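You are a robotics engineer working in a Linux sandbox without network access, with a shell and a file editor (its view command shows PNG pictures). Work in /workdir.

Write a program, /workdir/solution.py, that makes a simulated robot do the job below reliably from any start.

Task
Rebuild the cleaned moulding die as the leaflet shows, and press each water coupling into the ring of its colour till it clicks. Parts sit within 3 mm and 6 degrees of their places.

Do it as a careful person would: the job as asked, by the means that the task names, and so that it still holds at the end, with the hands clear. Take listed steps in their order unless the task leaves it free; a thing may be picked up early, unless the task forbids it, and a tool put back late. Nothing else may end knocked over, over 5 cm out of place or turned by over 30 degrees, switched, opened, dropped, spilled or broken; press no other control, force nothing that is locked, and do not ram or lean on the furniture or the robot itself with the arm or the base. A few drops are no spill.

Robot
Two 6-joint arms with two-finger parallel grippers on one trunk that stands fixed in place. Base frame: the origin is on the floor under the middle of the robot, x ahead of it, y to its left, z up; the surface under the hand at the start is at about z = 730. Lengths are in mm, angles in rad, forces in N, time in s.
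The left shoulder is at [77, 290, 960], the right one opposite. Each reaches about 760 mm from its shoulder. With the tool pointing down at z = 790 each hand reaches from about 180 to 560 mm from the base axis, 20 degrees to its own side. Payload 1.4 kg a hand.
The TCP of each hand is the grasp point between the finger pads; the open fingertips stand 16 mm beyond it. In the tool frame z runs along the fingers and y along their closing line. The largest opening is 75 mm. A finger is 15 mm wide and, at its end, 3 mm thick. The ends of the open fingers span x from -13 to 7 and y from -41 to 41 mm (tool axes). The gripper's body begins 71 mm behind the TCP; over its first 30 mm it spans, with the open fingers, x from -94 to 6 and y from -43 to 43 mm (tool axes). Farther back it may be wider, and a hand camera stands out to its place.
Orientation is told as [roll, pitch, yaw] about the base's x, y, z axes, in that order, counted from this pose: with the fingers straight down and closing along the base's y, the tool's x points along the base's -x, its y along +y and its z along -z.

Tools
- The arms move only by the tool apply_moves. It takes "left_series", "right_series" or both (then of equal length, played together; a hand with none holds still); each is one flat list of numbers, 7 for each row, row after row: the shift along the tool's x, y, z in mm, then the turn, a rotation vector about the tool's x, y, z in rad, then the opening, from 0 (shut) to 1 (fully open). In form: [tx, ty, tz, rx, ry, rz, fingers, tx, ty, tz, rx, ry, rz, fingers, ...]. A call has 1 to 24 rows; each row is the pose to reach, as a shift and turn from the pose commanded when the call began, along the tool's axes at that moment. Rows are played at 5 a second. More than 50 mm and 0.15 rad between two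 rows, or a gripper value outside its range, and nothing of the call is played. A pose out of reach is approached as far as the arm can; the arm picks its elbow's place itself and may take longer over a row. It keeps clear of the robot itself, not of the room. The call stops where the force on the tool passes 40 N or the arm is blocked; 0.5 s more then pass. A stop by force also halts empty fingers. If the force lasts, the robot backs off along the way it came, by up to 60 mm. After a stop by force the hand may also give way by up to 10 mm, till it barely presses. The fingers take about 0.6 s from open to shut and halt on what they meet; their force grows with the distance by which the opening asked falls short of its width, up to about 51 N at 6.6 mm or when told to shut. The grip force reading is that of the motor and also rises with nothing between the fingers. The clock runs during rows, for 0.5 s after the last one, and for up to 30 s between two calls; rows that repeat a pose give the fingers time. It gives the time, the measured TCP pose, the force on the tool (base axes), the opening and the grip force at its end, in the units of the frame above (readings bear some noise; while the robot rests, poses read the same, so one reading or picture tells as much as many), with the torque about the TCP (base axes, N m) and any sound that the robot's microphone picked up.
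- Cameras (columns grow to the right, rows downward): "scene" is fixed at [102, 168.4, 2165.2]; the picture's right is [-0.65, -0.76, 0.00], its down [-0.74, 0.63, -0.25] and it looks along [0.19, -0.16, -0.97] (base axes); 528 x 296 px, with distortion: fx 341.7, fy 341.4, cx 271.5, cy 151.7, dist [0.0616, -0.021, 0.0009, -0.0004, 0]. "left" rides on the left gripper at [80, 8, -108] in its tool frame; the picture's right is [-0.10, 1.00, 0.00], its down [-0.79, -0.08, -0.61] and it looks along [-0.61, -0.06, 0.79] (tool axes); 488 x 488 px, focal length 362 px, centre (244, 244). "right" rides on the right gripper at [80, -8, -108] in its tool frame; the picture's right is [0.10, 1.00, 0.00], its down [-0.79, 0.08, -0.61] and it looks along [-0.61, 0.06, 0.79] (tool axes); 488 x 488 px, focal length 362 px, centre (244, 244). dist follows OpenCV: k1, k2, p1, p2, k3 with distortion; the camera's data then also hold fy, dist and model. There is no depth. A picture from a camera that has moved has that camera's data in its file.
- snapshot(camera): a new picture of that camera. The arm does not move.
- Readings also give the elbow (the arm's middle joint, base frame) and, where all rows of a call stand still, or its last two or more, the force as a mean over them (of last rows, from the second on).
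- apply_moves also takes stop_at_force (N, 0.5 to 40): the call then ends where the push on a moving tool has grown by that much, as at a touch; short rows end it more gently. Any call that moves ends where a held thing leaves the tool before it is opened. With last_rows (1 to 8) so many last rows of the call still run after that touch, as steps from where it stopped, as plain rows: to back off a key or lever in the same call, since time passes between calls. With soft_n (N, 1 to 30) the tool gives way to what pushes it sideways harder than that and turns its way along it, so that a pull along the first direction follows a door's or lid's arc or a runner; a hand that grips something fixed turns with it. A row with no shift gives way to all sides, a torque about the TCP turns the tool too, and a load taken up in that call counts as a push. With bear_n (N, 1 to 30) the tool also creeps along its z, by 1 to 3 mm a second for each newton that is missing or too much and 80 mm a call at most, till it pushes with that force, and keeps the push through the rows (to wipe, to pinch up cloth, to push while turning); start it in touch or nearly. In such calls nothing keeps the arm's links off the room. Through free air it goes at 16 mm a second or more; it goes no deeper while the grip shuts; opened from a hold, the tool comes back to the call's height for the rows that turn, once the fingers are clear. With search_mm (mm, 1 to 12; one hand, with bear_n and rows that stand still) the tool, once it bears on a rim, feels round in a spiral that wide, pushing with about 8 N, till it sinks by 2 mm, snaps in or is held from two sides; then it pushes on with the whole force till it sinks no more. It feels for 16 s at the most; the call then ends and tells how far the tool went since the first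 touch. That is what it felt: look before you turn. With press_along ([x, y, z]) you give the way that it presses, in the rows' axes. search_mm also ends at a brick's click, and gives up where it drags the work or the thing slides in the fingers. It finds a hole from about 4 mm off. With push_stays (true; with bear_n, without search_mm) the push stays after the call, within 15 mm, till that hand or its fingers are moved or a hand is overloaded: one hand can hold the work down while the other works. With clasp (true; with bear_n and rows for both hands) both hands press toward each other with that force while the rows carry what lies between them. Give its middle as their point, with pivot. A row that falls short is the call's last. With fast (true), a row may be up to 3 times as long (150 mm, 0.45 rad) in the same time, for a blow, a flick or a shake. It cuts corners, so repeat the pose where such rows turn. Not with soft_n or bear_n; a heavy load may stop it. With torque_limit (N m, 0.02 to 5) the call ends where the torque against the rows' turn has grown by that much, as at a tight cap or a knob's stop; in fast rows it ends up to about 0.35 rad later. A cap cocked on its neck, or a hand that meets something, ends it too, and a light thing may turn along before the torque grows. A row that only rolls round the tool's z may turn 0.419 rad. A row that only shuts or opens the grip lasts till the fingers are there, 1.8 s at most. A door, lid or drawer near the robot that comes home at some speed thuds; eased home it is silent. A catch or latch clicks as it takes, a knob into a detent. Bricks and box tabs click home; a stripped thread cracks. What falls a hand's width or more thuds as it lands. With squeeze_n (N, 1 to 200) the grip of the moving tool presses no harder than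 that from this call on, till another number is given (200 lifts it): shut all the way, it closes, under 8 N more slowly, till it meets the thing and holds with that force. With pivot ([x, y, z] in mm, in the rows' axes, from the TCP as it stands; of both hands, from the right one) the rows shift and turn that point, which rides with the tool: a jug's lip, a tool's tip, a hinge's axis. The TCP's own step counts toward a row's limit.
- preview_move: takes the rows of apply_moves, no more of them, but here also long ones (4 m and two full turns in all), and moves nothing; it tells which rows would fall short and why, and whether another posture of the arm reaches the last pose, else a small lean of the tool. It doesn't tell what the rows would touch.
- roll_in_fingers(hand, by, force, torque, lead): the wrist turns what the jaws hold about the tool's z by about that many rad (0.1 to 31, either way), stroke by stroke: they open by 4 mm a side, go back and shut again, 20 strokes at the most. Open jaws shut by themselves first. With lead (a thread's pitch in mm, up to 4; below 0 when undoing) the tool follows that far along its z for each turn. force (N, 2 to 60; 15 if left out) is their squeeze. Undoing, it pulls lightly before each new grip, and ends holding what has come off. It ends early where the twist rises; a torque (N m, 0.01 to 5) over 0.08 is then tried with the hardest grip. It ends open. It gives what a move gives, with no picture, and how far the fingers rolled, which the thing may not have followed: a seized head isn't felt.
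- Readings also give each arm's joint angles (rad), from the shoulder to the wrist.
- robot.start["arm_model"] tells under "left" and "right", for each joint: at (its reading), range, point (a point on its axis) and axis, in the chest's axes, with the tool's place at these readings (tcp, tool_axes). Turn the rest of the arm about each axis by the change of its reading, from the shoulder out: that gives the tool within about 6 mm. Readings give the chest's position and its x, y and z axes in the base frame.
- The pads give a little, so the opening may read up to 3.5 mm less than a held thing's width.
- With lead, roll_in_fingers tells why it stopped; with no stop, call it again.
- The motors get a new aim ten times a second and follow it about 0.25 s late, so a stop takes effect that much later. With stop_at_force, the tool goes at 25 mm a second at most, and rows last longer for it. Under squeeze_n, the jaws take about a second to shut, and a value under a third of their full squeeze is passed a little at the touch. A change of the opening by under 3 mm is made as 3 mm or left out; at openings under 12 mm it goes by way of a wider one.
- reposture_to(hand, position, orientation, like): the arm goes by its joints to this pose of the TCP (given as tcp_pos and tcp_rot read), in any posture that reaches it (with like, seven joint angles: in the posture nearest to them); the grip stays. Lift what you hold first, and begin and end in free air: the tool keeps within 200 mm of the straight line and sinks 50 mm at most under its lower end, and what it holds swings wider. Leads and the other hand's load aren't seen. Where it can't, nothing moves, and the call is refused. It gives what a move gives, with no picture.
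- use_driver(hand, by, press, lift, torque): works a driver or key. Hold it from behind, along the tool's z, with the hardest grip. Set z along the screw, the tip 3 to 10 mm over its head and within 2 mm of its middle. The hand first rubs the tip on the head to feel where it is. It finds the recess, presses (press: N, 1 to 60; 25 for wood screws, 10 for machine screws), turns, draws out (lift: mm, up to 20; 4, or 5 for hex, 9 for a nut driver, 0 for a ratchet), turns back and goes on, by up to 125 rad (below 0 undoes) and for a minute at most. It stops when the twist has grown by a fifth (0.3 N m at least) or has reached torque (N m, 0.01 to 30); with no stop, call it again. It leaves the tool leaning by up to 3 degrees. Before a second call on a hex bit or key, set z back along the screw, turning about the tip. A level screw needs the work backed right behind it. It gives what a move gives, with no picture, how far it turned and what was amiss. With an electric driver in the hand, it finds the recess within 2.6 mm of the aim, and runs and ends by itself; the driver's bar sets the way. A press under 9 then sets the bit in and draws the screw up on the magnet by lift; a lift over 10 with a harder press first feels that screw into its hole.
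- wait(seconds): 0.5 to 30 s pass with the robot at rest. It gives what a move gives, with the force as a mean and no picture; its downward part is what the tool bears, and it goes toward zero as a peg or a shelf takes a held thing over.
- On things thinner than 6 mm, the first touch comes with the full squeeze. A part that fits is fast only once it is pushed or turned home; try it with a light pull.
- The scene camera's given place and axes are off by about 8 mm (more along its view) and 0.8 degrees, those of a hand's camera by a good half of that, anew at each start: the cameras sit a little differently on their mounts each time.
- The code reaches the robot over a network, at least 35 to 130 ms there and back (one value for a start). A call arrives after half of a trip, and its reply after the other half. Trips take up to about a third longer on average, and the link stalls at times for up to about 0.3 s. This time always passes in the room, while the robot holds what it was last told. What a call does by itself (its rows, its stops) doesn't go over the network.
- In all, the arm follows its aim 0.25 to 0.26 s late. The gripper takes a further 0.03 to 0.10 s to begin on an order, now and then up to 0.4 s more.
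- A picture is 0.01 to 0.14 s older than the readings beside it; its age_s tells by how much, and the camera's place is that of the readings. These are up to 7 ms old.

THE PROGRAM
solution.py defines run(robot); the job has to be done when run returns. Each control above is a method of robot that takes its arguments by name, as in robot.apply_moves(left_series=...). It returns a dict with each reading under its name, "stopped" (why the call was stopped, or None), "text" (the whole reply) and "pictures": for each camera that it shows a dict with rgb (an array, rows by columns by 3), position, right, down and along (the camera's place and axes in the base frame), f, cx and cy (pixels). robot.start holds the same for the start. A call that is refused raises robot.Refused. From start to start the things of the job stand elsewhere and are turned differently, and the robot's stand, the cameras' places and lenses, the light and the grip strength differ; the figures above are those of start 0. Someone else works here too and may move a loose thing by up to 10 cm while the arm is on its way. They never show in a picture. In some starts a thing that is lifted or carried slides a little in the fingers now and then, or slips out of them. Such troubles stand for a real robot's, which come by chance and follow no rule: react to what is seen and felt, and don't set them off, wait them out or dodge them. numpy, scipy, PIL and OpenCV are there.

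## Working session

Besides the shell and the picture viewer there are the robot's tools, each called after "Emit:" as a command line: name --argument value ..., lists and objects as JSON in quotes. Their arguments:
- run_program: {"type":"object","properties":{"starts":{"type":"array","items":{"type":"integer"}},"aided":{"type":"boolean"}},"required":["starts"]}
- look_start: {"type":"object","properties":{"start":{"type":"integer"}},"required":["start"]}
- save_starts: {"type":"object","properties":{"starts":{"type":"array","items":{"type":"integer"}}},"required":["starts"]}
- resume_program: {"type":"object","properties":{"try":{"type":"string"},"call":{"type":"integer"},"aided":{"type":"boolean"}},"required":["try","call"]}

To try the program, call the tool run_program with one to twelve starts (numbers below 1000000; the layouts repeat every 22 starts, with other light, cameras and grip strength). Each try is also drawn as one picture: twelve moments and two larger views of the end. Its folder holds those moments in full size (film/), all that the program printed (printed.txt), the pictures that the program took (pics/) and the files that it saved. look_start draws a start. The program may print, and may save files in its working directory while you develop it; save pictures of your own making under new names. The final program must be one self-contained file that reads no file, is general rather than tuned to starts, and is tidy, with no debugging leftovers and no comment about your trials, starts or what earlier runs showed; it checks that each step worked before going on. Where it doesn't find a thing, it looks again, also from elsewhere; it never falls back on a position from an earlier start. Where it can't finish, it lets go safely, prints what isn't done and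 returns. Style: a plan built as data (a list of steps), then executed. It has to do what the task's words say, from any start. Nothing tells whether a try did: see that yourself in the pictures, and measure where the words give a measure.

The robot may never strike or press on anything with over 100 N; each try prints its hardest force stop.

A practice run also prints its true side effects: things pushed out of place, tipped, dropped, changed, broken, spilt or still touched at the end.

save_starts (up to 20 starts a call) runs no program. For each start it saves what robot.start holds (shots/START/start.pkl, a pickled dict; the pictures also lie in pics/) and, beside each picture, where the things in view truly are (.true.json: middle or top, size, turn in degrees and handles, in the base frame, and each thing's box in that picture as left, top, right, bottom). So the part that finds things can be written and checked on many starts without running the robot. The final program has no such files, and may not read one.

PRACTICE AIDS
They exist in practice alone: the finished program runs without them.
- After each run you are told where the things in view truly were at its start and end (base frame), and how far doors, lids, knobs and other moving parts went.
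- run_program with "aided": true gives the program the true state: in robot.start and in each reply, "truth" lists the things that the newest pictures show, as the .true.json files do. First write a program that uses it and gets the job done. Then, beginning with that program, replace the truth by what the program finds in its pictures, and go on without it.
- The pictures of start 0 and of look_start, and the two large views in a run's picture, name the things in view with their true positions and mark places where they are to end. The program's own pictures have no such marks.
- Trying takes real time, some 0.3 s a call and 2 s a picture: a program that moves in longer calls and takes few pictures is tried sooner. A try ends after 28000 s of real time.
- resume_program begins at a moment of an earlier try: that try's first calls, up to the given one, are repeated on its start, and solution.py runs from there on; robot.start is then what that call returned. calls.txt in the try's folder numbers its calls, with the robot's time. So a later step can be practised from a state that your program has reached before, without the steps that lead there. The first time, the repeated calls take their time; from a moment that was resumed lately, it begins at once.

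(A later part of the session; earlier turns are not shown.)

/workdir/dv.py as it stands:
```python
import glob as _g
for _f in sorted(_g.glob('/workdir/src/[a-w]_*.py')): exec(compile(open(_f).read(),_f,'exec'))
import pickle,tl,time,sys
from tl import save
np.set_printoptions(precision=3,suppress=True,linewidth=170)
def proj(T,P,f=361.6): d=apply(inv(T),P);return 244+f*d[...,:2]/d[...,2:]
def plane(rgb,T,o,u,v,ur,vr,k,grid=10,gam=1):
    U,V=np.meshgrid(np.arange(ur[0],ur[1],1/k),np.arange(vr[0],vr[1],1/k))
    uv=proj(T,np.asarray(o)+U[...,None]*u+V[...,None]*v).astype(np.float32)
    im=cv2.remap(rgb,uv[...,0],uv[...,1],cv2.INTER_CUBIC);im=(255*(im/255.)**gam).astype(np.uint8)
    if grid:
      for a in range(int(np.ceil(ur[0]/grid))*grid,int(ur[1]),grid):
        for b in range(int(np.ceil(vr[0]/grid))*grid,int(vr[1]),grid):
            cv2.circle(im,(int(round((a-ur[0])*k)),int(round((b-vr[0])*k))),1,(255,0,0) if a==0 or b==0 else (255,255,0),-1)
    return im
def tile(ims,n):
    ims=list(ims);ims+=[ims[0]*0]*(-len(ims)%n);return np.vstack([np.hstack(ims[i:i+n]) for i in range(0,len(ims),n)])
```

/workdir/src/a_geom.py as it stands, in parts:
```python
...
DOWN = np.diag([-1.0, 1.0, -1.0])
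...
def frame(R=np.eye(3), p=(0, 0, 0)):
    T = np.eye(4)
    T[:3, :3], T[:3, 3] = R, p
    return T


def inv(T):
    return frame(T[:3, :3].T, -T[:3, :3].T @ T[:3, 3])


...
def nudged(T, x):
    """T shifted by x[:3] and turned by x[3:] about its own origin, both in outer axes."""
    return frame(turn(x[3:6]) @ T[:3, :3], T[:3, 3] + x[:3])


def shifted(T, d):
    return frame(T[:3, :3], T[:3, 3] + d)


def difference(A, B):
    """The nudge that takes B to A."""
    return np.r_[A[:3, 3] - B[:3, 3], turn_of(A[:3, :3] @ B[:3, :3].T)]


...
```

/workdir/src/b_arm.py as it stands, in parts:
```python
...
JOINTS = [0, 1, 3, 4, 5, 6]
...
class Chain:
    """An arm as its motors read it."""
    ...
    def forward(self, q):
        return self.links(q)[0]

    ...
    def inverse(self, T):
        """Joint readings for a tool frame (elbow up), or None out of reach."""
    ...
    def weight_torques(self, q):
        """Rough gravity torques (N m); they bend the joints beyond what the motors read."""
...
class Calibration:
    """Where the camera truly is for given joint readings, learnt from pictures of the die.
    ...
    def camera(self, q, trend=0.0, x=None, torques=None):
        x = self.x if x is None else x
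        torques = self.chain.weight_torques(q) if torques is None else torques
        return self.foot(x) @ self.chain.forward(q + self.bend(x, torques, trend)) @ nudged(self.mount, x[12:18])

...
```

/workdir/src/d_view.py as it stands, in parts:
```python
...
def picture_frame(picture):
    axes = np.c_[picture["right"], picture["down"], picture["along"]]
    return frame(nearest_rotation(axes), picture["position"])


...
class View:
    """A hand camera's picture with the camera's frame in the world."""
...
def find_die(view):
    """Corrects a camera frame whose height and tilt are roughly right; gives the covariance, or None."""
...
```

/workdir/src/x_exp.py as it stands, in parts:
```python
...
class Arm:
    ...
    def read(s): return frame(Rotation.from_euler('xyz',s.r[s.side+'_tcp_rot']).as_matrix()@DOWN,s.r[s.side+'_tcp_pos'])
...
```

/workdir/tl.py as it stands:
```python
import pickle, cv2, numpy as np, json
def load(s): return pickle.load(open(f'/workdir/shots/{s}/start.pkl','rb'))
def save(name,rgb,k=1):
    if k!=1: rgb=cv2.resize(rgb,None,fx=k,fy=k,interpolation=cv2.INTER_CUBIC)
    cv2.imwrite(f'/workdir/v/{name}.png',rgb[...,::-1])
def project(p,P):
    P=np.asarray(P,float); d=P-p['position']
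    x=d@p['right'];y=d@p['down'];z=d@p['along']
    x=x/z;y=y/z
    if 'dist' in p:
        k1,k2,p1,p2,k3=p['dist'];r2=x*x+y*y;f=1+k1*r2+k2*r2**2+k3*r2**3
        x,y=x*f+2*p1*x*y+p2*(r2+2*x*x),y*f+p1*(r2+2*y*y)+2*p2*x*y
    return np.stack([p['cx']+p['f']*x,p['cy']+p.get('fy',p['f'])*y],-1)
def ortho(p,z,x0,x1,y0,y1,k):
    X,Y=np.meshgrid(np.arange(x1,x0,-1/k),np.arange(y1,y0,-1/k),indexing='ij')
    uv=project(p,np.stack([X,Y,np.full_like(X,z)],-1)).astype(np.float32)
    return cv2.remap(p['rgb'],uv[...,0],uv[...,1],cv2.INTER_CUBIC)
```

View /workdir/runs/006_start0/film.png

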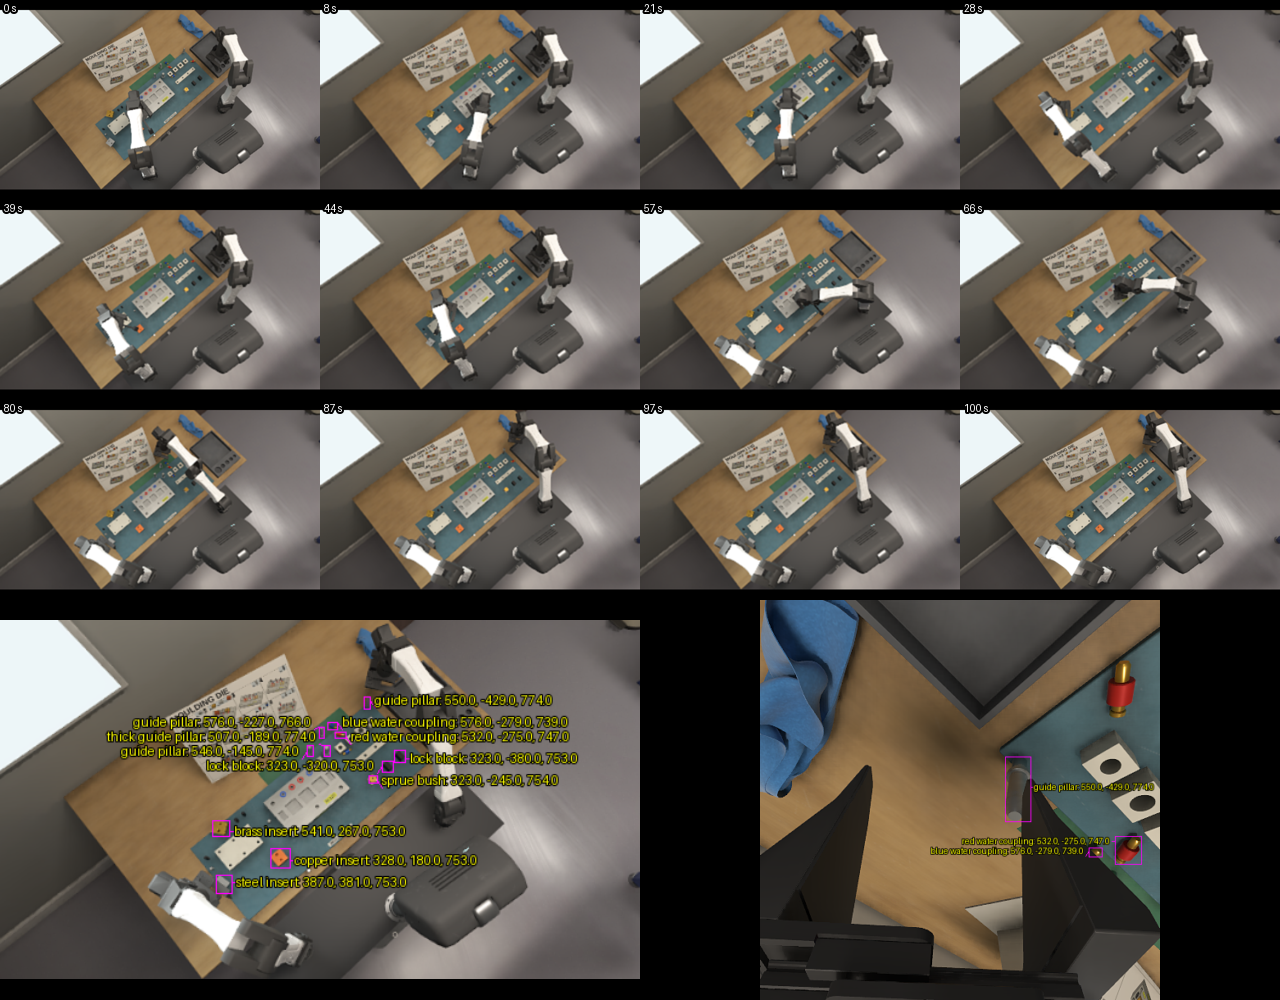

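```bash
cd /workdir; python3 - <<'E'
exec(open('dv.py').read())
d=pickle.load(open('runs/006_start0/survey.pkl','rb'));V=d['views']
base,x0,mount=d['cal']['right'];c=Calibration(Chain(d['start'],'right'),mount);c.base=base
S=[v for v in V if v['side']=='right' and v['tag']=='die']
f=lambda z:np.r_[np.concatenate([difference(c.camera(v['q'],v['trend'],z*c.SPREAD),v['fit'])*[1,1,1,200,200,200]/.4 for v in S]),z]
z=least_squares(f,np.zeros(30),loss='soft_l1').x;print((z*c.SPREAD).round(3));print(f(z)[:-30].reshape(-1,6)*.4)
for v in S: print(np.sqrt(np.diag(v['cov']))*[1,1,1,200,200,200])
save('o',tile([v['rgb'][::-1,::-1] for v in (V[23],V[24])],2))
E
```

```text
[  0.01    0.02   -0.004   0.199  -0.017  -0.033  36.573 -25.751   0.455   0.007   0.023   0.028  -5.824   4.62    6.284  -0.013  -0.016  -0.001  -0.      0.001  -0.001
  -0.041   0.005   0.      0.     -0.001   0.002   0.     -0.002   0.   ]
[[ -0.05   -0.223   0.026   0.227   0.373   0.096]
 [ -1.121   0.511  -0.138  -0.601   1.623   0.862]
 [  0.741   0.99    3.771   0.227  -4.183  -1.656]
 [  2.986   9.572   9.664   5.971  -0.579   0.069]
 [-18.335  -0.37  -10.104  -3.094   9.401   0.134]
 [ -0.181  -1.385  -4.655  -0.041   1.808  -1.212]
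 [  0.295  -0.281   0.11   -0.276  -3.918  -2.424]]
[0.316 0.533 0.444 0.282 0.246 0.15 ]
[0.27  0.291 0.232 0.179 0.231 0.116]
[0.078 0.228 0.147 0.111 0.105 0.124]
[0.173 0.126 0.267 0.14  0.179 0.11 ]
[0.218 0.146 0.227 0.133 0.186 0.121]
[0.356 0.271 0.195 0.184 0.27  0.083]
[0.111 0.22  0.162 0.128 0.135 0.11 ]
```

View /workdir/v/o.png

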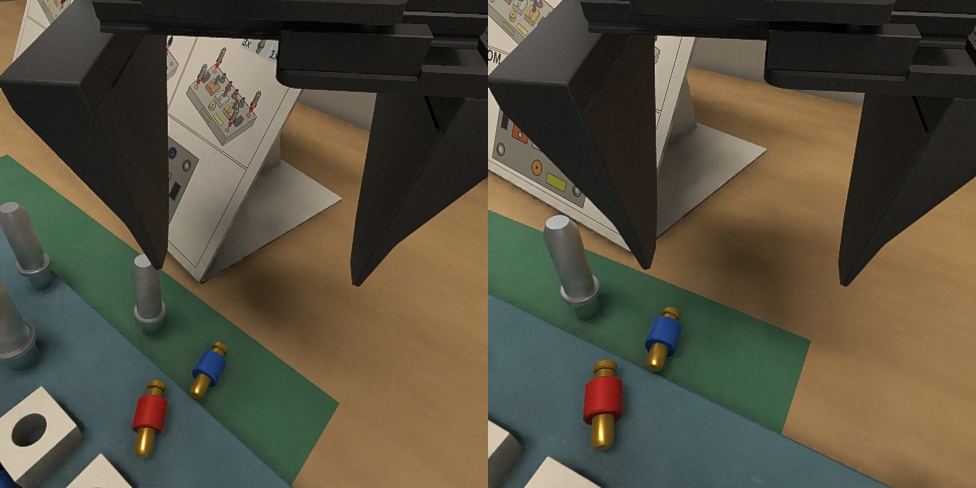

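```bash
cd /workdir; python3 - <<'E'
exec(open('dv.py').read())
log=pickle.load(open('runs/004_start0/log.pkl','rb'));st=tl.load(0)
rd=lambda r,s:frame(Rotation.from_euler('xyz',r[s+'_tcp_rot']).as_matrix()@DOWN,r[s+'_tcp_pos'])
for side in ('right',):
    c=Chain(st,side);mount=inv(rd(st,side))@picture_frame(st['pictures'][side])
    for i,l in enumerate(log):
        if l[1]!=side: continue
        q=np.array(l[2][side+'_joint angles'])[JOINTS];p=l[3]['pictures'][side]
        print(i,q,((c.inverse(rd(l[2],side))-q)*1000).round(0),((c.inverse(picture_frame(p)@inv(mount))-q)*1000).round(0),((c.inverse(frame(l[5],l[4]))-q)*1000).round(0),l[2]['stopped'])
E
```

```text
22 [ 0.654  0.747  1.005  1.306  1.543 -1.143] [ 2.  1.  2. -2.  1.  1.] [  5. -13.  23.  -8.  -1.   2.] [ 6. 12.  2. 18. -7. -8.] None
23 [ 0.593 -0.059  2.107  0.681  1.532  0.513] [ 2.  0. -0. -1.  1.  0.] [ 4. -1. -3.  3.  2.  2.] [ -6. -11.   6. -10.  -8.   3.] None
24 [ 0.639 -0.005  2.077  0.599  1.677 -0.255] [-2. -0.  1. -3. -0. -1.] [ 4. -4.  2.  2.  2.  4.] [  6.  11.  -8. -11.  10.  -5.] None
25 [0.543 0.393 1.59  0.944 1.461 0.684] [-0. -0. -1.  0. -0. -0.] [-0.  0. -4.  3. -0. -1.] [-6. 11. -8.  5. -9.  1.] None
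26 [0.826 0.335 1.813 0.611 1.77  0.253] [ 0.  1. -0.  1. -0. -0.] [ 4. -1.  3.  1.  0.  3.] [  5. -10.   8. -11.   9.  -3.] None
27 [ 0.192  0.799  0.997  1.243  0.983 -1.36 ] [ 1.  1. -1. -1.  0.  0.] [ -1. -12.  29.  -7.   0.   0.] [ -1.  14. -15. 202.  -5.  -2.] None
28 [ 0.644  0.675  1.159  1.107  1.599 -0.297] [ 0. -1.  2. -3. -1.  1.] [ 3. -7. 21. -5. -1.  4.] [ 6. -5.  6. -3. 10.  7.] None
29 [0.459 0.192 1.932 0.627 1.466 0.813] [-0. -0.  1. -1. -1.  0.] [ 0. -0. -2.  4.  0.  1.] [ -2. -17.  12.  -8.  -6.  11.] None
30 [ 0.867  0.649  1.04   1.337  1.838 -1.005] [ 1.  1.  0. -1.  1. -0.] [  4. -11.  18.  -6.  -1.   3.] [  5.  11. -12.   7.   8.  -6.] None
31 [ 0.552  0.197  2.063  0.387  1.468 -0.002] [-2.  1.  0. -0. -1.  0.] [-0. -4.  3.  2.  1.  3.] [ -8. -11.   2.  -2.  -6.   7.] None
32 [ 0.792  0.225  1.831  0.707  1.663 -0.326] [ 1.  3. -4.  1.  1.  0.] [ 6. -4.  6. -1.  2.  4.] [ 4. -5. -3. -3.  8. -9.] None
33 [ 0.925  0.232  1.684  1.096  1.901 -0.66 ] [ 0.  0. -1.  0. -1. -0.] [ 6. -8.  9. -2.  2.  4.] [  7.  -8. -10.   1.  12.  -6.] None
34 [0.771 0.339 1.62  0.909 1.808 0.122] [ 1. -2.  1. -1.  1.  0.] [ 2. -2.  1. -1. -1.  3.] [-4.  6. -6. -7. -8.  7.] None
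35 [ 0.489  0.539  1.463  0.941  1.328 -0.038] [-0.  1. -0.  1.  1.  0.] [ 0. -3.  2.  1.  1.  2.] [ -4.  14. -16.  11.  -6.  -7.] None
36 [0.901 0.534 1.627 0.737 2.08  0.581] [ 0.  1. -1. -1.  1. -1.] [ 3.  1. -2. -0.  0.  1.] [  1. -15.   1.  -8.   4.   2.] None
37 [ 0.384  0.651  1.161  1.264  1.241 -0.016] [ 0.  1. -3.  1. -1. -1.] [ 1. -3.  8.  0. -1.  1.] [  0.  19. -42.  23.  -5.  -1.] None
38 [ 0.375  0.117  1.911  0.721  1.323 -0.805] [ 1.  1. -2.  1.  0.  2.] [ 2. -6.  6.  1. -0.  3.] [ -5. -11.   6. -11.   1.  -8.] None
39 [ 0.597  0.332  1.906  0.48   1.403 -0.517] [-0. -0. -0.  1. -0. -0.] [ 5. -6.  7. -0.  0.  3.] [  6.  17. -14.  -5.   6.   1.] None
40 [0.754 0.278 1.981 0.52  1.806 0.593] [-1. -0. -3.  1. -1.  0.] [ 2. -3.  0.  2.  1.  1.] [  5. -11.   5.  -8.   7.   6.] None
41 [0.979 0.187 2.066 0.497 2.023 1.084] [-0. -0. -0.  1. -1. -1.] [ 1. -1. -3.  4. -1.  0.] [  4. -11.   6. -14.   6.   6.] None
42 [0.852 0.623 1.145 1.382 1.848 1.335] [-0. -0.  0. -0.  2. -1.] [ -1.   3. -13.   1.   2.  -0.] [ -3.  14. -23.  40.  -1.   7.] None
43 [0.726 0.    2.056 0.639 1.698 0.291] [-0.  1. -1.  0. -1. -1.] [ 3. -1.  0.  3.  1.  4.] [ -4. -10.   2.  -1. -12.  -6.] None
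```

```bash
cd /workdir; cat > cal4.py <<'E'
exec(open('dv.py').read())
log=pickle.load(open('runs/004_start0/log.pkl','rb'));st=tl.load(0)
rd=lambda r,s:frame(Rotation.from_euler('xyz',r[s+'_tcp_rot']).as_matrix()@DOWN,r[s+'_tcp_pos'])
for side in ('left','right'):
    c=Chain(st,side);mount=inv(rd(st,side))@picture_frame(st['pictures'][side]);S=[];prev=c.at
    for i,l in enumerate(log):
        if l[1]!=side: continue
        q=np.array(l[2][side+'_joint angles'])[JOINTS];p=l[3]['pictures'][side];tr=np.sign(q-prev);prev=q
        v=View(p,frame(p=[0,0,-773])@picture_frame(p));v.free[400:]=0
        if find_die(v) is None: continue
        S.append((i,q,tr,c.weight_torques(q),shifted(v.camera,[428,-30,773]),rd(l[2],side),picture_frame(p)))
    for name in ('joint','split','split read','split read sag','split read back','split read sag back','split read sag back gain','split read sag back pos'):
        u=lambda n:float(n in name.split())
        def res(z,pr=True):
            out=[]
            for i,q,tr,g,C,Tr,Cg in S:
                b=z[:6]+u('sag')*z[18:24]*g+u('back')*z[24:30]*tr+u('gain')*z[36:42]*(q-c.at)
                T=c.forward(q+b)
                if u('split'): T[:3,3]=c.forward(q+z[30:36]+u('sag')*z[42:48]*g+u('back')*z[48:54]*tr)[:3,3]
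                if u('pos'): T[:3,3]+=T[:3,:3]@z[54:57]
                if u('read'): T=nudged(T,difference(Tr,c.forward(q)))
                M=frame(p=c.points[0]);T=nudged(M,z[6:12])@inv(M)@T@nudged(mount,z[12:18])
                out.append(difference(T,C)*[1,1,1,200,200,200])
            if not pr: return np.array(out)
            return np.r_[np.ravel(out),.3*z/np.r_[[.15]*6,[30]*3,[.03]*3,[8]*3,[.01]*3,[.01]*6,[.003]*6,[.02]*6,[.03]*6,[.01]*6,[.003]*6,[3]*3]]
        z=least_squares(res,np.zeros(57),loss='soft_l1',f_scale=.5,x_scale='jac').x;r=res(z,False)
        print(side,name,'rms',np.sqrt((r**2).mean(0)))
        if name in('split read','split read sag back'): print('  off',z[:6],'base',z[6:12],'mount',z[12:18],'\n  off2',z[30:36],'sag',z[18:24],z[42:48],'\n  back',z[24:30]*1000,z[48:54]*1000)
E
python3 cal4.py
```

```text
left joint rms [0.586 0.561 0.406 0.396 0.405 0.446]
left split rms [0.557 0.541 0.408 0.399 0.402 0.444]
left split read rms [0.498 0.556 0.33  0.302 0.424 0.448]
  off [-0.     0.012  0.012  0.012  0.005 -0.051] base [ 7.043 -0.815 -0.259  0.008 -0.008 -0.   ] mount [-5.673 -1.634  8.255 -0.006 -0.004  0.   ] 
  off2 [ 0.001 -0.004  0.013  0.015  0.007  0.001] sag [ 0. -0.  0. -0. -0. -0.] [0. 0. 0. 0. 0. 0.] 
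  back [ 0. -0. -0.  0. -0.  0.] [0. 0. 0. 0. 0. 0.]
left split read sag rms [0.479 0.495 0.318 0.222 0.304 0.426]
left split read back rms [0.369 0.415 0.248 0.266 0.404 0.351]
left split read sag back rms [0.355 0.383 0.24  0.205 0.284 0.342]
  off [-0.001  0.004  0.004  0.004  0.005 -0.051] base [ 6.568  0.344 -1.918  0.    -0.016 -0.002] mount [-5.952 -1.824  7.937 -0.007 -0.004  0.   ] 
  off2 [ 0.001  0.016 -0.003  0.021  0.007 -0.001] sag [-0.     0.001  0.003  0.009  0.011 -0.001] [ 0.    -0.     0.     0.01   0.002  0.001] 
  back [-0.852 -0.495  0.495  0.006 -1.373 -0.891] [-1.663 -0.433  0.456  0.674 -1.433  6.882]
left split read sag back gain rms [0.36  0.381 0.246 0.198 0.28  0.306]
left split read sag back pos rms [0.355 0.383 0.24  0.205 0.284 0.342]
right joint rms [1.012 0.962 1.063 0.671 1.385 0.406]
right split rms [0.915 0.779 1.127 0.501 1.348 0.462]
right split read rms [0.9   0.841 1.134 0.594 1.372 0.429]
  off [ 0.011  0.054  0.054  0.054 -0.047 -0.02 ] base [37.75  -4.637 -4.44  -0.017  0.012 -0.005] mount [ 0.94   5.567  3.734  0.001  0.008 -0.001] 
  off2 [-0.005 -0.011  0.006  0.172 -0.039  0.002] sag [-0. -0.  0.  0.  0.  0.] [0. 0. 0. 0. 0. 0.] 
  back [-0.  0.  0. -0.  0. -0.] [0. 0. 0. 0. 0. 0.]
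right split read sag rms [0.939 0.77  1.141 0.64  1.368 0.42 ]
right split read back rms [0.949 0.729 0.925 0.704 1.273 0.327]
right split read sag back rms [1.004 0.653 0.937 0.635 1.253 0.3  ]
  off [ 0.005  0.076  0.076  0.076 -0.043 -0.024] base [34.725 -9.08   0.874 -0.008  0.006 -0.003] mount [ 0.51   5.66   6.249 -0.     0.009 -0.001] 
  off2 [-0.004  0.022 -0.005  0.15  -0.041  0.003] sag [-0.    -0.001 -0.009 -0.003  0.012 -0.004] [-0.    -0.001  0.001  0.009  0.008  0.   ] 
  back [-0.868 -0.569  0.569 -1.101 -1.716 -0.82 ] [-1.287 -1.67   1.072  0.627  0.803  5.832]
right split read sag back gain rms [0.953 0.66  0.939 0.625 1.249 0.27 ]
right split read sag back pos rms [1.004 0.653 0.937 0.635 1.253 0.3  ]
```

```bash
cd /workdir && ls -la . src runs && wc -l src/*
```

```text
.:
total 680
drwxr-xr-x  8 agent agent   4096 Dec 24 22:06 .
drwxr-xr-x 22 root  root    4096 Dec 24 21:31 ..
-rw-r--r--  1 agent agent   2211 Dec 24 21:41 base.py
-rw-r--r--  1 agent agent    577 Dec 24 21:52 cal0.txt
-rw-r--r--  1 agent agent 579650 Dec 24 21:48 cal1.pkl
-rw-r--r--  1 agent agent   5384 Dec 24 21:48 cal1.py
-rw-r--r--  1 agent agent   2235 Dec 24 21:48 cal2.py
-rw-r--r--  1 agent agent   2197 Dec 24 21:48 cal3.py
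-rw-r--r--  1 agent agent   2047 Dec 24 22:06 cal4.py
-rw-r--r--  1 agent agent   1018 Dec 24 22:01 dv.py
-rw-r--r--  1 agent agent   1636 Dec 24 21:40 kin.py
drwxr-xr-x  2 agent agent   4096 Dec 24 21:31 pics
-rw-r--r--  1 agent agent    414 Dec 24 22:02 probe.py
drwxr-xr-x  7 agent agent   4096 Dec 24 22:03 runs
drwxr-xr-x 22 agent agent   4096 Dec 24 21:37 shots
-rw-r--r--  1 agent agent  23696 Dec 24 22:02 solution.py
drwxr-xr-x  2 agent agent   4096 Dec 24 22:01 src
drwxr-xr-x  3 agent agent   4096 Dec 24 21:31 start0
-rw-r--r--  1 agent agent    804 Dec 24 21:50 stiff.py
-rw-r--r--  1 agent agent   2141 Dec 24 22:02 survey_run.py
-rw-r--r--  1 agent agent    879 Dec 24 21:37 tl.py
drwxr-xr-x  2 agent agent   4096 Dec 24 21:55 v

runs:
total 28
drwxr-xr-x 7 agent agent 4096 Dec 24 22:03 .
drwxr-xr-x 8 agent agent 4096 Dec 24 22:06 ..
drwxr-xr-x 3 agent agent 4096 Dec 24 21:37 002_start1
drwxr-xr-x 4 agent agent 4096 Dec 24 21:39 003_start0
drwxr-xr-x 4 agent agent 4096 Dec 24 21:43 004_start0
drwxr-xr-x 4 agent agent 4096 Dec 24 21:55 005_start0
drwxr-xr-x 4 agent agent 4096 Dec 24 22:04 006_start0

src:
total 36
drwxr-xr-x 2 agent agent 4096 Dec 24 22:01 .
drwxr-xr-x 8 agent agent 4096 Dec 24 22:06 ..
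-rw-r--r-- 1 agent agent 2006 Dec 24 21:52 a_geom.py
-rw-r--r-- 1 agent agent 5947 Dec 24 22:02 b_arm.py
-rw-r--r-- 1 agent agent 1736 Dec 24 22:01 c_board.py
-rw-r--r-- 1 agent agent 7732 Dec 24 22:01 d_view.py
-rw-r--r-- 1 agent agent 3720 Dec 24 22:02 x_exp.py
   80 src/a_geom.py
  126 src/b_arm.py
   40 src/c_board.py
  157 src/d_view.py
   66 src/x_exp.py
  469 total
```

```bash
cd /workdir && cat src/a_geom.py src/b_arm.py src/c_board.py
```

```text
import cv2
import numpy as np
from scipy.optimize import least_squares
from scipy.spatial.transform import Rotation

# ----------------------------------------------------------------- geometry

EX, EY, EZ = np.eye(3)
DOWN = np.diag([-1.0, 1.0, -1.0])


def unit(v):
    v = np.asarray(v, float)
    return v / np.maximum(np.linalg.norm(v, axis=-1, keepdims=True), 1e-12)


def norm(v):
    return float(np.linalg.norm(v))


def cross(a, b):
    a, b = np.asarray(a), np.asarray(b)
    return a[..., [1, 2, 0]] * b[..., [2, 0, 1]] - a[..., [2, 0, 1]] * b[..., [1, 2, 0]]


def turn(w):
    """Rotation matrix of a rotation vector."""
    return cv2.Rodrigues(np.asarray(w, float))[0]


def turn_of(R):
    """Rotation vector of a rotation matrix."""
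    v = np.array([R[2, 1] - R[1, 2], R[0, 2] - R[2, 0], R[1, 0] - R[0, 1]]) / 2
    s, c = norm(v), (np.trace(R) - 1) / 2
    if c < -0.9:
        return Rotation.from_matrix(R).as_rotvec()
    return v * (np.arctan2(s, c) / s if s > 1e-9 else 1.0)


def frame(R=np.eye(3), p=(0, 0, 0)):
    T = np.eye(4)
    T[:3, :3], T[:3, 3] = R, p
    return T


def inv(T):
    return frame(T[:3, :3].T, -T[:3, :3].T @ T[:3, 3])


def apply(T, points):
    return np.asarray(points, float) @ T[:3, :3].T + T[:3, 3]


def nudged(T, x):
    """T shifted by x[:3] and turned by x[3:] about its own origin, both in outer axes."""
    return frame(turn(x[3:6]) @ T[:3, :3], T[:3, 3] + x[:3])


def shifted(T, d):
    return frame(T[:3, :3], T[:3, 3] + d)


def difference(A, B):
    """The nudge that takes B to A."""
    return np.r_[A[:3, 3] - B[:3, 3], turn_of(A[:3, :3] @ B[:3, :3].T)]


def nearest_rotation(M):
    u, _, v = np.linalg.svd(M)
    return u @ v


def tool_axes(heading, lean=0.0, roll=0.0):
    """Fingers down, the camera looking along heading; lean swings the fingertips forward."""
    return turn(EZ * heading) @ turn(-EY * lean) @ turn(EX * roll) @ DOWN


def wrap(angle, period=2 * np.pi):
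    return (angle + period / 2) % period - period / 2


# ---------------------------------------------------------------------- arm

JOINTS = [0, 1, 3, 4, 5, 6]
OPENING = 75.0


class Chain:
    """An arm as its motors read it."""

    def __init__(self, start, side):
        model = start["arm_model"][side]
        chest = frame(nearest_rotation(np.array(start["chest axes"], float).T), start["chest position"])
        self.at = np.array(model["at"])[JOINTS]
        self.low, self.high = np.array(model["range"])[JOINTS].T
        self.points = apply(chest, np.array(model["point"])[JOINTS])
        self.axes = unit(np.array(model["axis"])[JOINTS]) @ chest[:3, :3].T
        self.tool = chest @ frame(nearest_rotation(np.array(model["tool_axes"]).T), model["tcp"])
        tool, points, axes = self.links([0, 0, np.pi / 2, np.pi / 2, np.pi / 2, 0])
        self.sign = -np.sign(axes[0, 2])
        self.shoulder = np.r_[points[0, :2], points[1, 2]]
        self.offset, self.upper = points[1, 0] - points[0, 0], points[2, 2] - points[1, 2]
        forearm = points[3] - points[2]
        self.fore, self.crook = norm(forearm), np.arctan2(forearm[2], forearm[0])
        self.drop = points[3, 2] - points[4, 2]
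        self.wrist = apply(inv(tool), points[3] - self.drop * EZ)

    def links(self, q):
        """The tool's frame, and a point and a direction for each joint's axis."""
        R, t = np.eye(3), np.zeros(3)
        points, axes = np.empty((6, 3)), np.empty((6, 3))
        for i in range(6):
            points[i], axes[i] = R @ self.points[i] + t, R @ self.axes[i]
            R = R @ turn(self.axes[i] * (q[i] - self.at[i]))
            t = points[i] - R @ self.points[i]
        return frame(R, t) @ self.tool, points, axes

    def forward(self, q):
        return self.links(q)[0]

    def jacobian(self, q):
        T, points, axes = self.links(q)
        return np.vstack([cross(axes, T[:3, 3] - points).T, axes.T])

    def inverse(self, T):
        """Joint readings for a tool frame (elbow up), or None out of reach."""
        wrist = apply(T, self.wrist) - self.shoulder
        azimuth = np.arctan2(wrist[1], wrist[0])
        M = turn(-EZ * azimuth) @ T[:3, :3] @ DOWN
        pitch, swing = np.arctan2(M[0, 2], M[2, 2]), -np.arcsin(np.clip(M[1, 2], -1, 1))
        out = np.hypot(wrist[0], wrist[1]) - self.offset + self.drop * np.sin(pitch)
        up = wrist[2] + self.drop * np.cos(pitch)
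        bend = (out ** 2 + up ** 2 - self.upper ** 2 - self.fore ** 2) / (2 * self.upper * self.fore)
        if abs(bend) > 0.9999:
            return None
        bend = np.arccos(bend)
        lift = np.arctan2(out, up) - np.arctan2(self.fore * np.sin(bend), self.upper + self.fore * np.cos(bend))
        elbow = bend + self.crook
        return np.array([-self.sign * azimuth, lift, elbow, pitch + np.pi - lift - elbow,
                         np.pi / 2 + self.sign * swing, self.sign * np.arctan2(M[1, 0], M[1, 1])])

    def margin(self, q):
        """How far (rad) the posture is from the nearest end of a joint or a stretched elbow."""
        return min((q - self.low).min(), (self.high - q).min(), q[2] - self.crook - 0.2)

    def weight_torques(self, q):
        """Rough gravity torques (N m); they bend the joints beyond what the motors read."""
        T, points, axes = self.links(q)
        masses = np.array([0, 1.5, 1.0, 0.5, 0.4, 0.7]) * 9.81e-3
        middles = np.vstack([(points[:-1] + points[1:]) / 2, apply(T, [-35, 0, -100])])
        moments = np.cumsum((masses[:, None] * middles)[::-1], 0)[::-1]
        loads = np.cumsum(masses[::-1])[::-1]
        return (cross(moments - loads[:, None] * points, -EZ) * axes).sum(1)


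class Calibration:
    """Where the camera truly is for given joint readings, learnt from pictures of the die.

    Unknowns: joint offsets, the place of the arm's foot, the camera's mount, sag and play.
    """

    SPREAD = np.r_[0.02, 0.03, 0.03, 0.12, 0.06, 0.06, [25.0] * 3, [0.03] * 3,
                   [7.0] * 3, [0.008] * 3, 1e-4, 0.002, 0.003, 0.01, 0.01, 1e-4, [0.0012] * 6]

    def __init__(self, chain, mount):
        self.chain, self.mount = chain, mount
        self.base = frame(p=[0, 0, TABLE - BENCH_HEIGHT])
        self.x = np.zeros(len(self.SPREAD))
        self.samples = []

    def foot(self, x):
        middle = frame(p=self.chain.points[0])
        return self.base @ nudged(middle, x[6:12]) @ inv(middle)

    def bend(self, x, torques, trend):
        return x[:6] + x[18:24] * torques + x[24:30] * trend

    def camera(self, q, trend=0.0, x=None, torques=None):
        x = self.x if x is None else x
        torques = self.chain.weight_torques(q) if torques is None else torques
        return self.foot(x) @ self.chain.forward(q + self.bend(x, torques, trend)) @ nudged(self.mount, x[12:18])

    def joints(self, camera):
        """The readings at which the camera stands at this frame, or None."""
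        flange = inv(self.foot(self.x)) @ camera @ inv(nudged(self.mount, self.x[12:18]))
        q = self.chain.inverse(flange)
        if q is None:
            return None
        return q - self.bend(self.x, self.chain.weight_torques(q - self.x[:6]), 0.0)

    def learn(self, q, trend, camera, spread):
        """Adds a measured camera frame with the covariance of its nudge."""
        lever = 150 * camera[:3, 2]
        slack = np.eye(6)
        slack[:3, 3:] = -np.cross(np.eye(3), lever).T
        noise = spread + slack @ np.diag([0.4] * 3 + [0.0015] * 3) ** 2 @ slack.T
        whiten = np.linalg.inv(np.linalg.cholesky(noise))
        self.samples.append((q, trend, self.chain.weight_torques(q), camera, whiten))

        def misfit(z):
            x = z * self.SPREAD
            rows = [w @ difference(self.camera(a, t, x, g), c) for a, t, g, c, w in self.samples]
            return np.concatenate([np.concatenate(rows) / (1 + (np.concatenate(rows) / 3) ** 2) ** 0.25, z])

        self.x = least_squares(misfit, self.x / self.SPREAD, max_nfev=12).x * self.SPREAD


# ------------------------------------------------------- the die and its board
# The world frame is the die's: origin in the middle of its top, x towards the rings, z up.

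BENCH_HEIGHT = 730.0
MAT, TABLE = -35.0, -43.0
RINGS = [("blue", 58, 60), ("red", 58, 20), ("red", 58, -20), ("blue", 58, -60)]
LABEL = (-61, -54)


def rectangle(x, y, z, length, width, pitch=5.0):
    points, tangents = [], []
    for along, across, a, b in ((EX, EY, length, width), (EY, EX, width, length)):
        n = max(3, int(a / pitch))
        t = ((np.arange(n) + 0.5) / n - 0.5) * (a - 2)
        for sign in (-1, 1):
            points.append([x, y, z] + t[:, None] * along + sign * b / 2 * across)
            tangents.append(np.tile(along, (n, 1)))
    return np.vstack(points), np.vstack(tangents)


def circle(x, y, z, r, n=16):
    a = np.arange(n) * 2 * np.pi / n
    return np.c_[x + r * np.cos(a), y + r * np.sin(a), z + 0 * a], np.c_[-np.sin(a), np.cos(a), 0 * a]


def joined(outlines):
    return tuple(np.concatenate(column) for column in zip(*outlines))


def die_outline(filled=()):
    """The edges on the die's top, but for those of the places that are filled."""
    marks = [((0, y), rectangle(0, y, 0, 45, 45)) for y in (-60, 0, 60)]
    marks += [((0, y), rectangle(0, y, 0, 33, 19, 4)) for y in (-108, 108)]
    marks += [((x, y), circle(x, y, 0, 9.3 if x < 0 < y else 7.2)) for x in (-56, 56) for y in (-108, 108)]
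    marks += [((-54, 0), circle(-54, 0, 0, 6.3))]
    free = [edge for at, edge in marks if all(norm(np.subtract(at, f[:2])) > 8 for f in filled)]
    rings = [circle(x + 0.2, y, 0, 11.25, 20) for _, x, y in RINGS]
    return joined([rectangle(0, 0, 0, 160, 260), rectangle(*LABEL, 0, 18, 48)] + rings + free)
```

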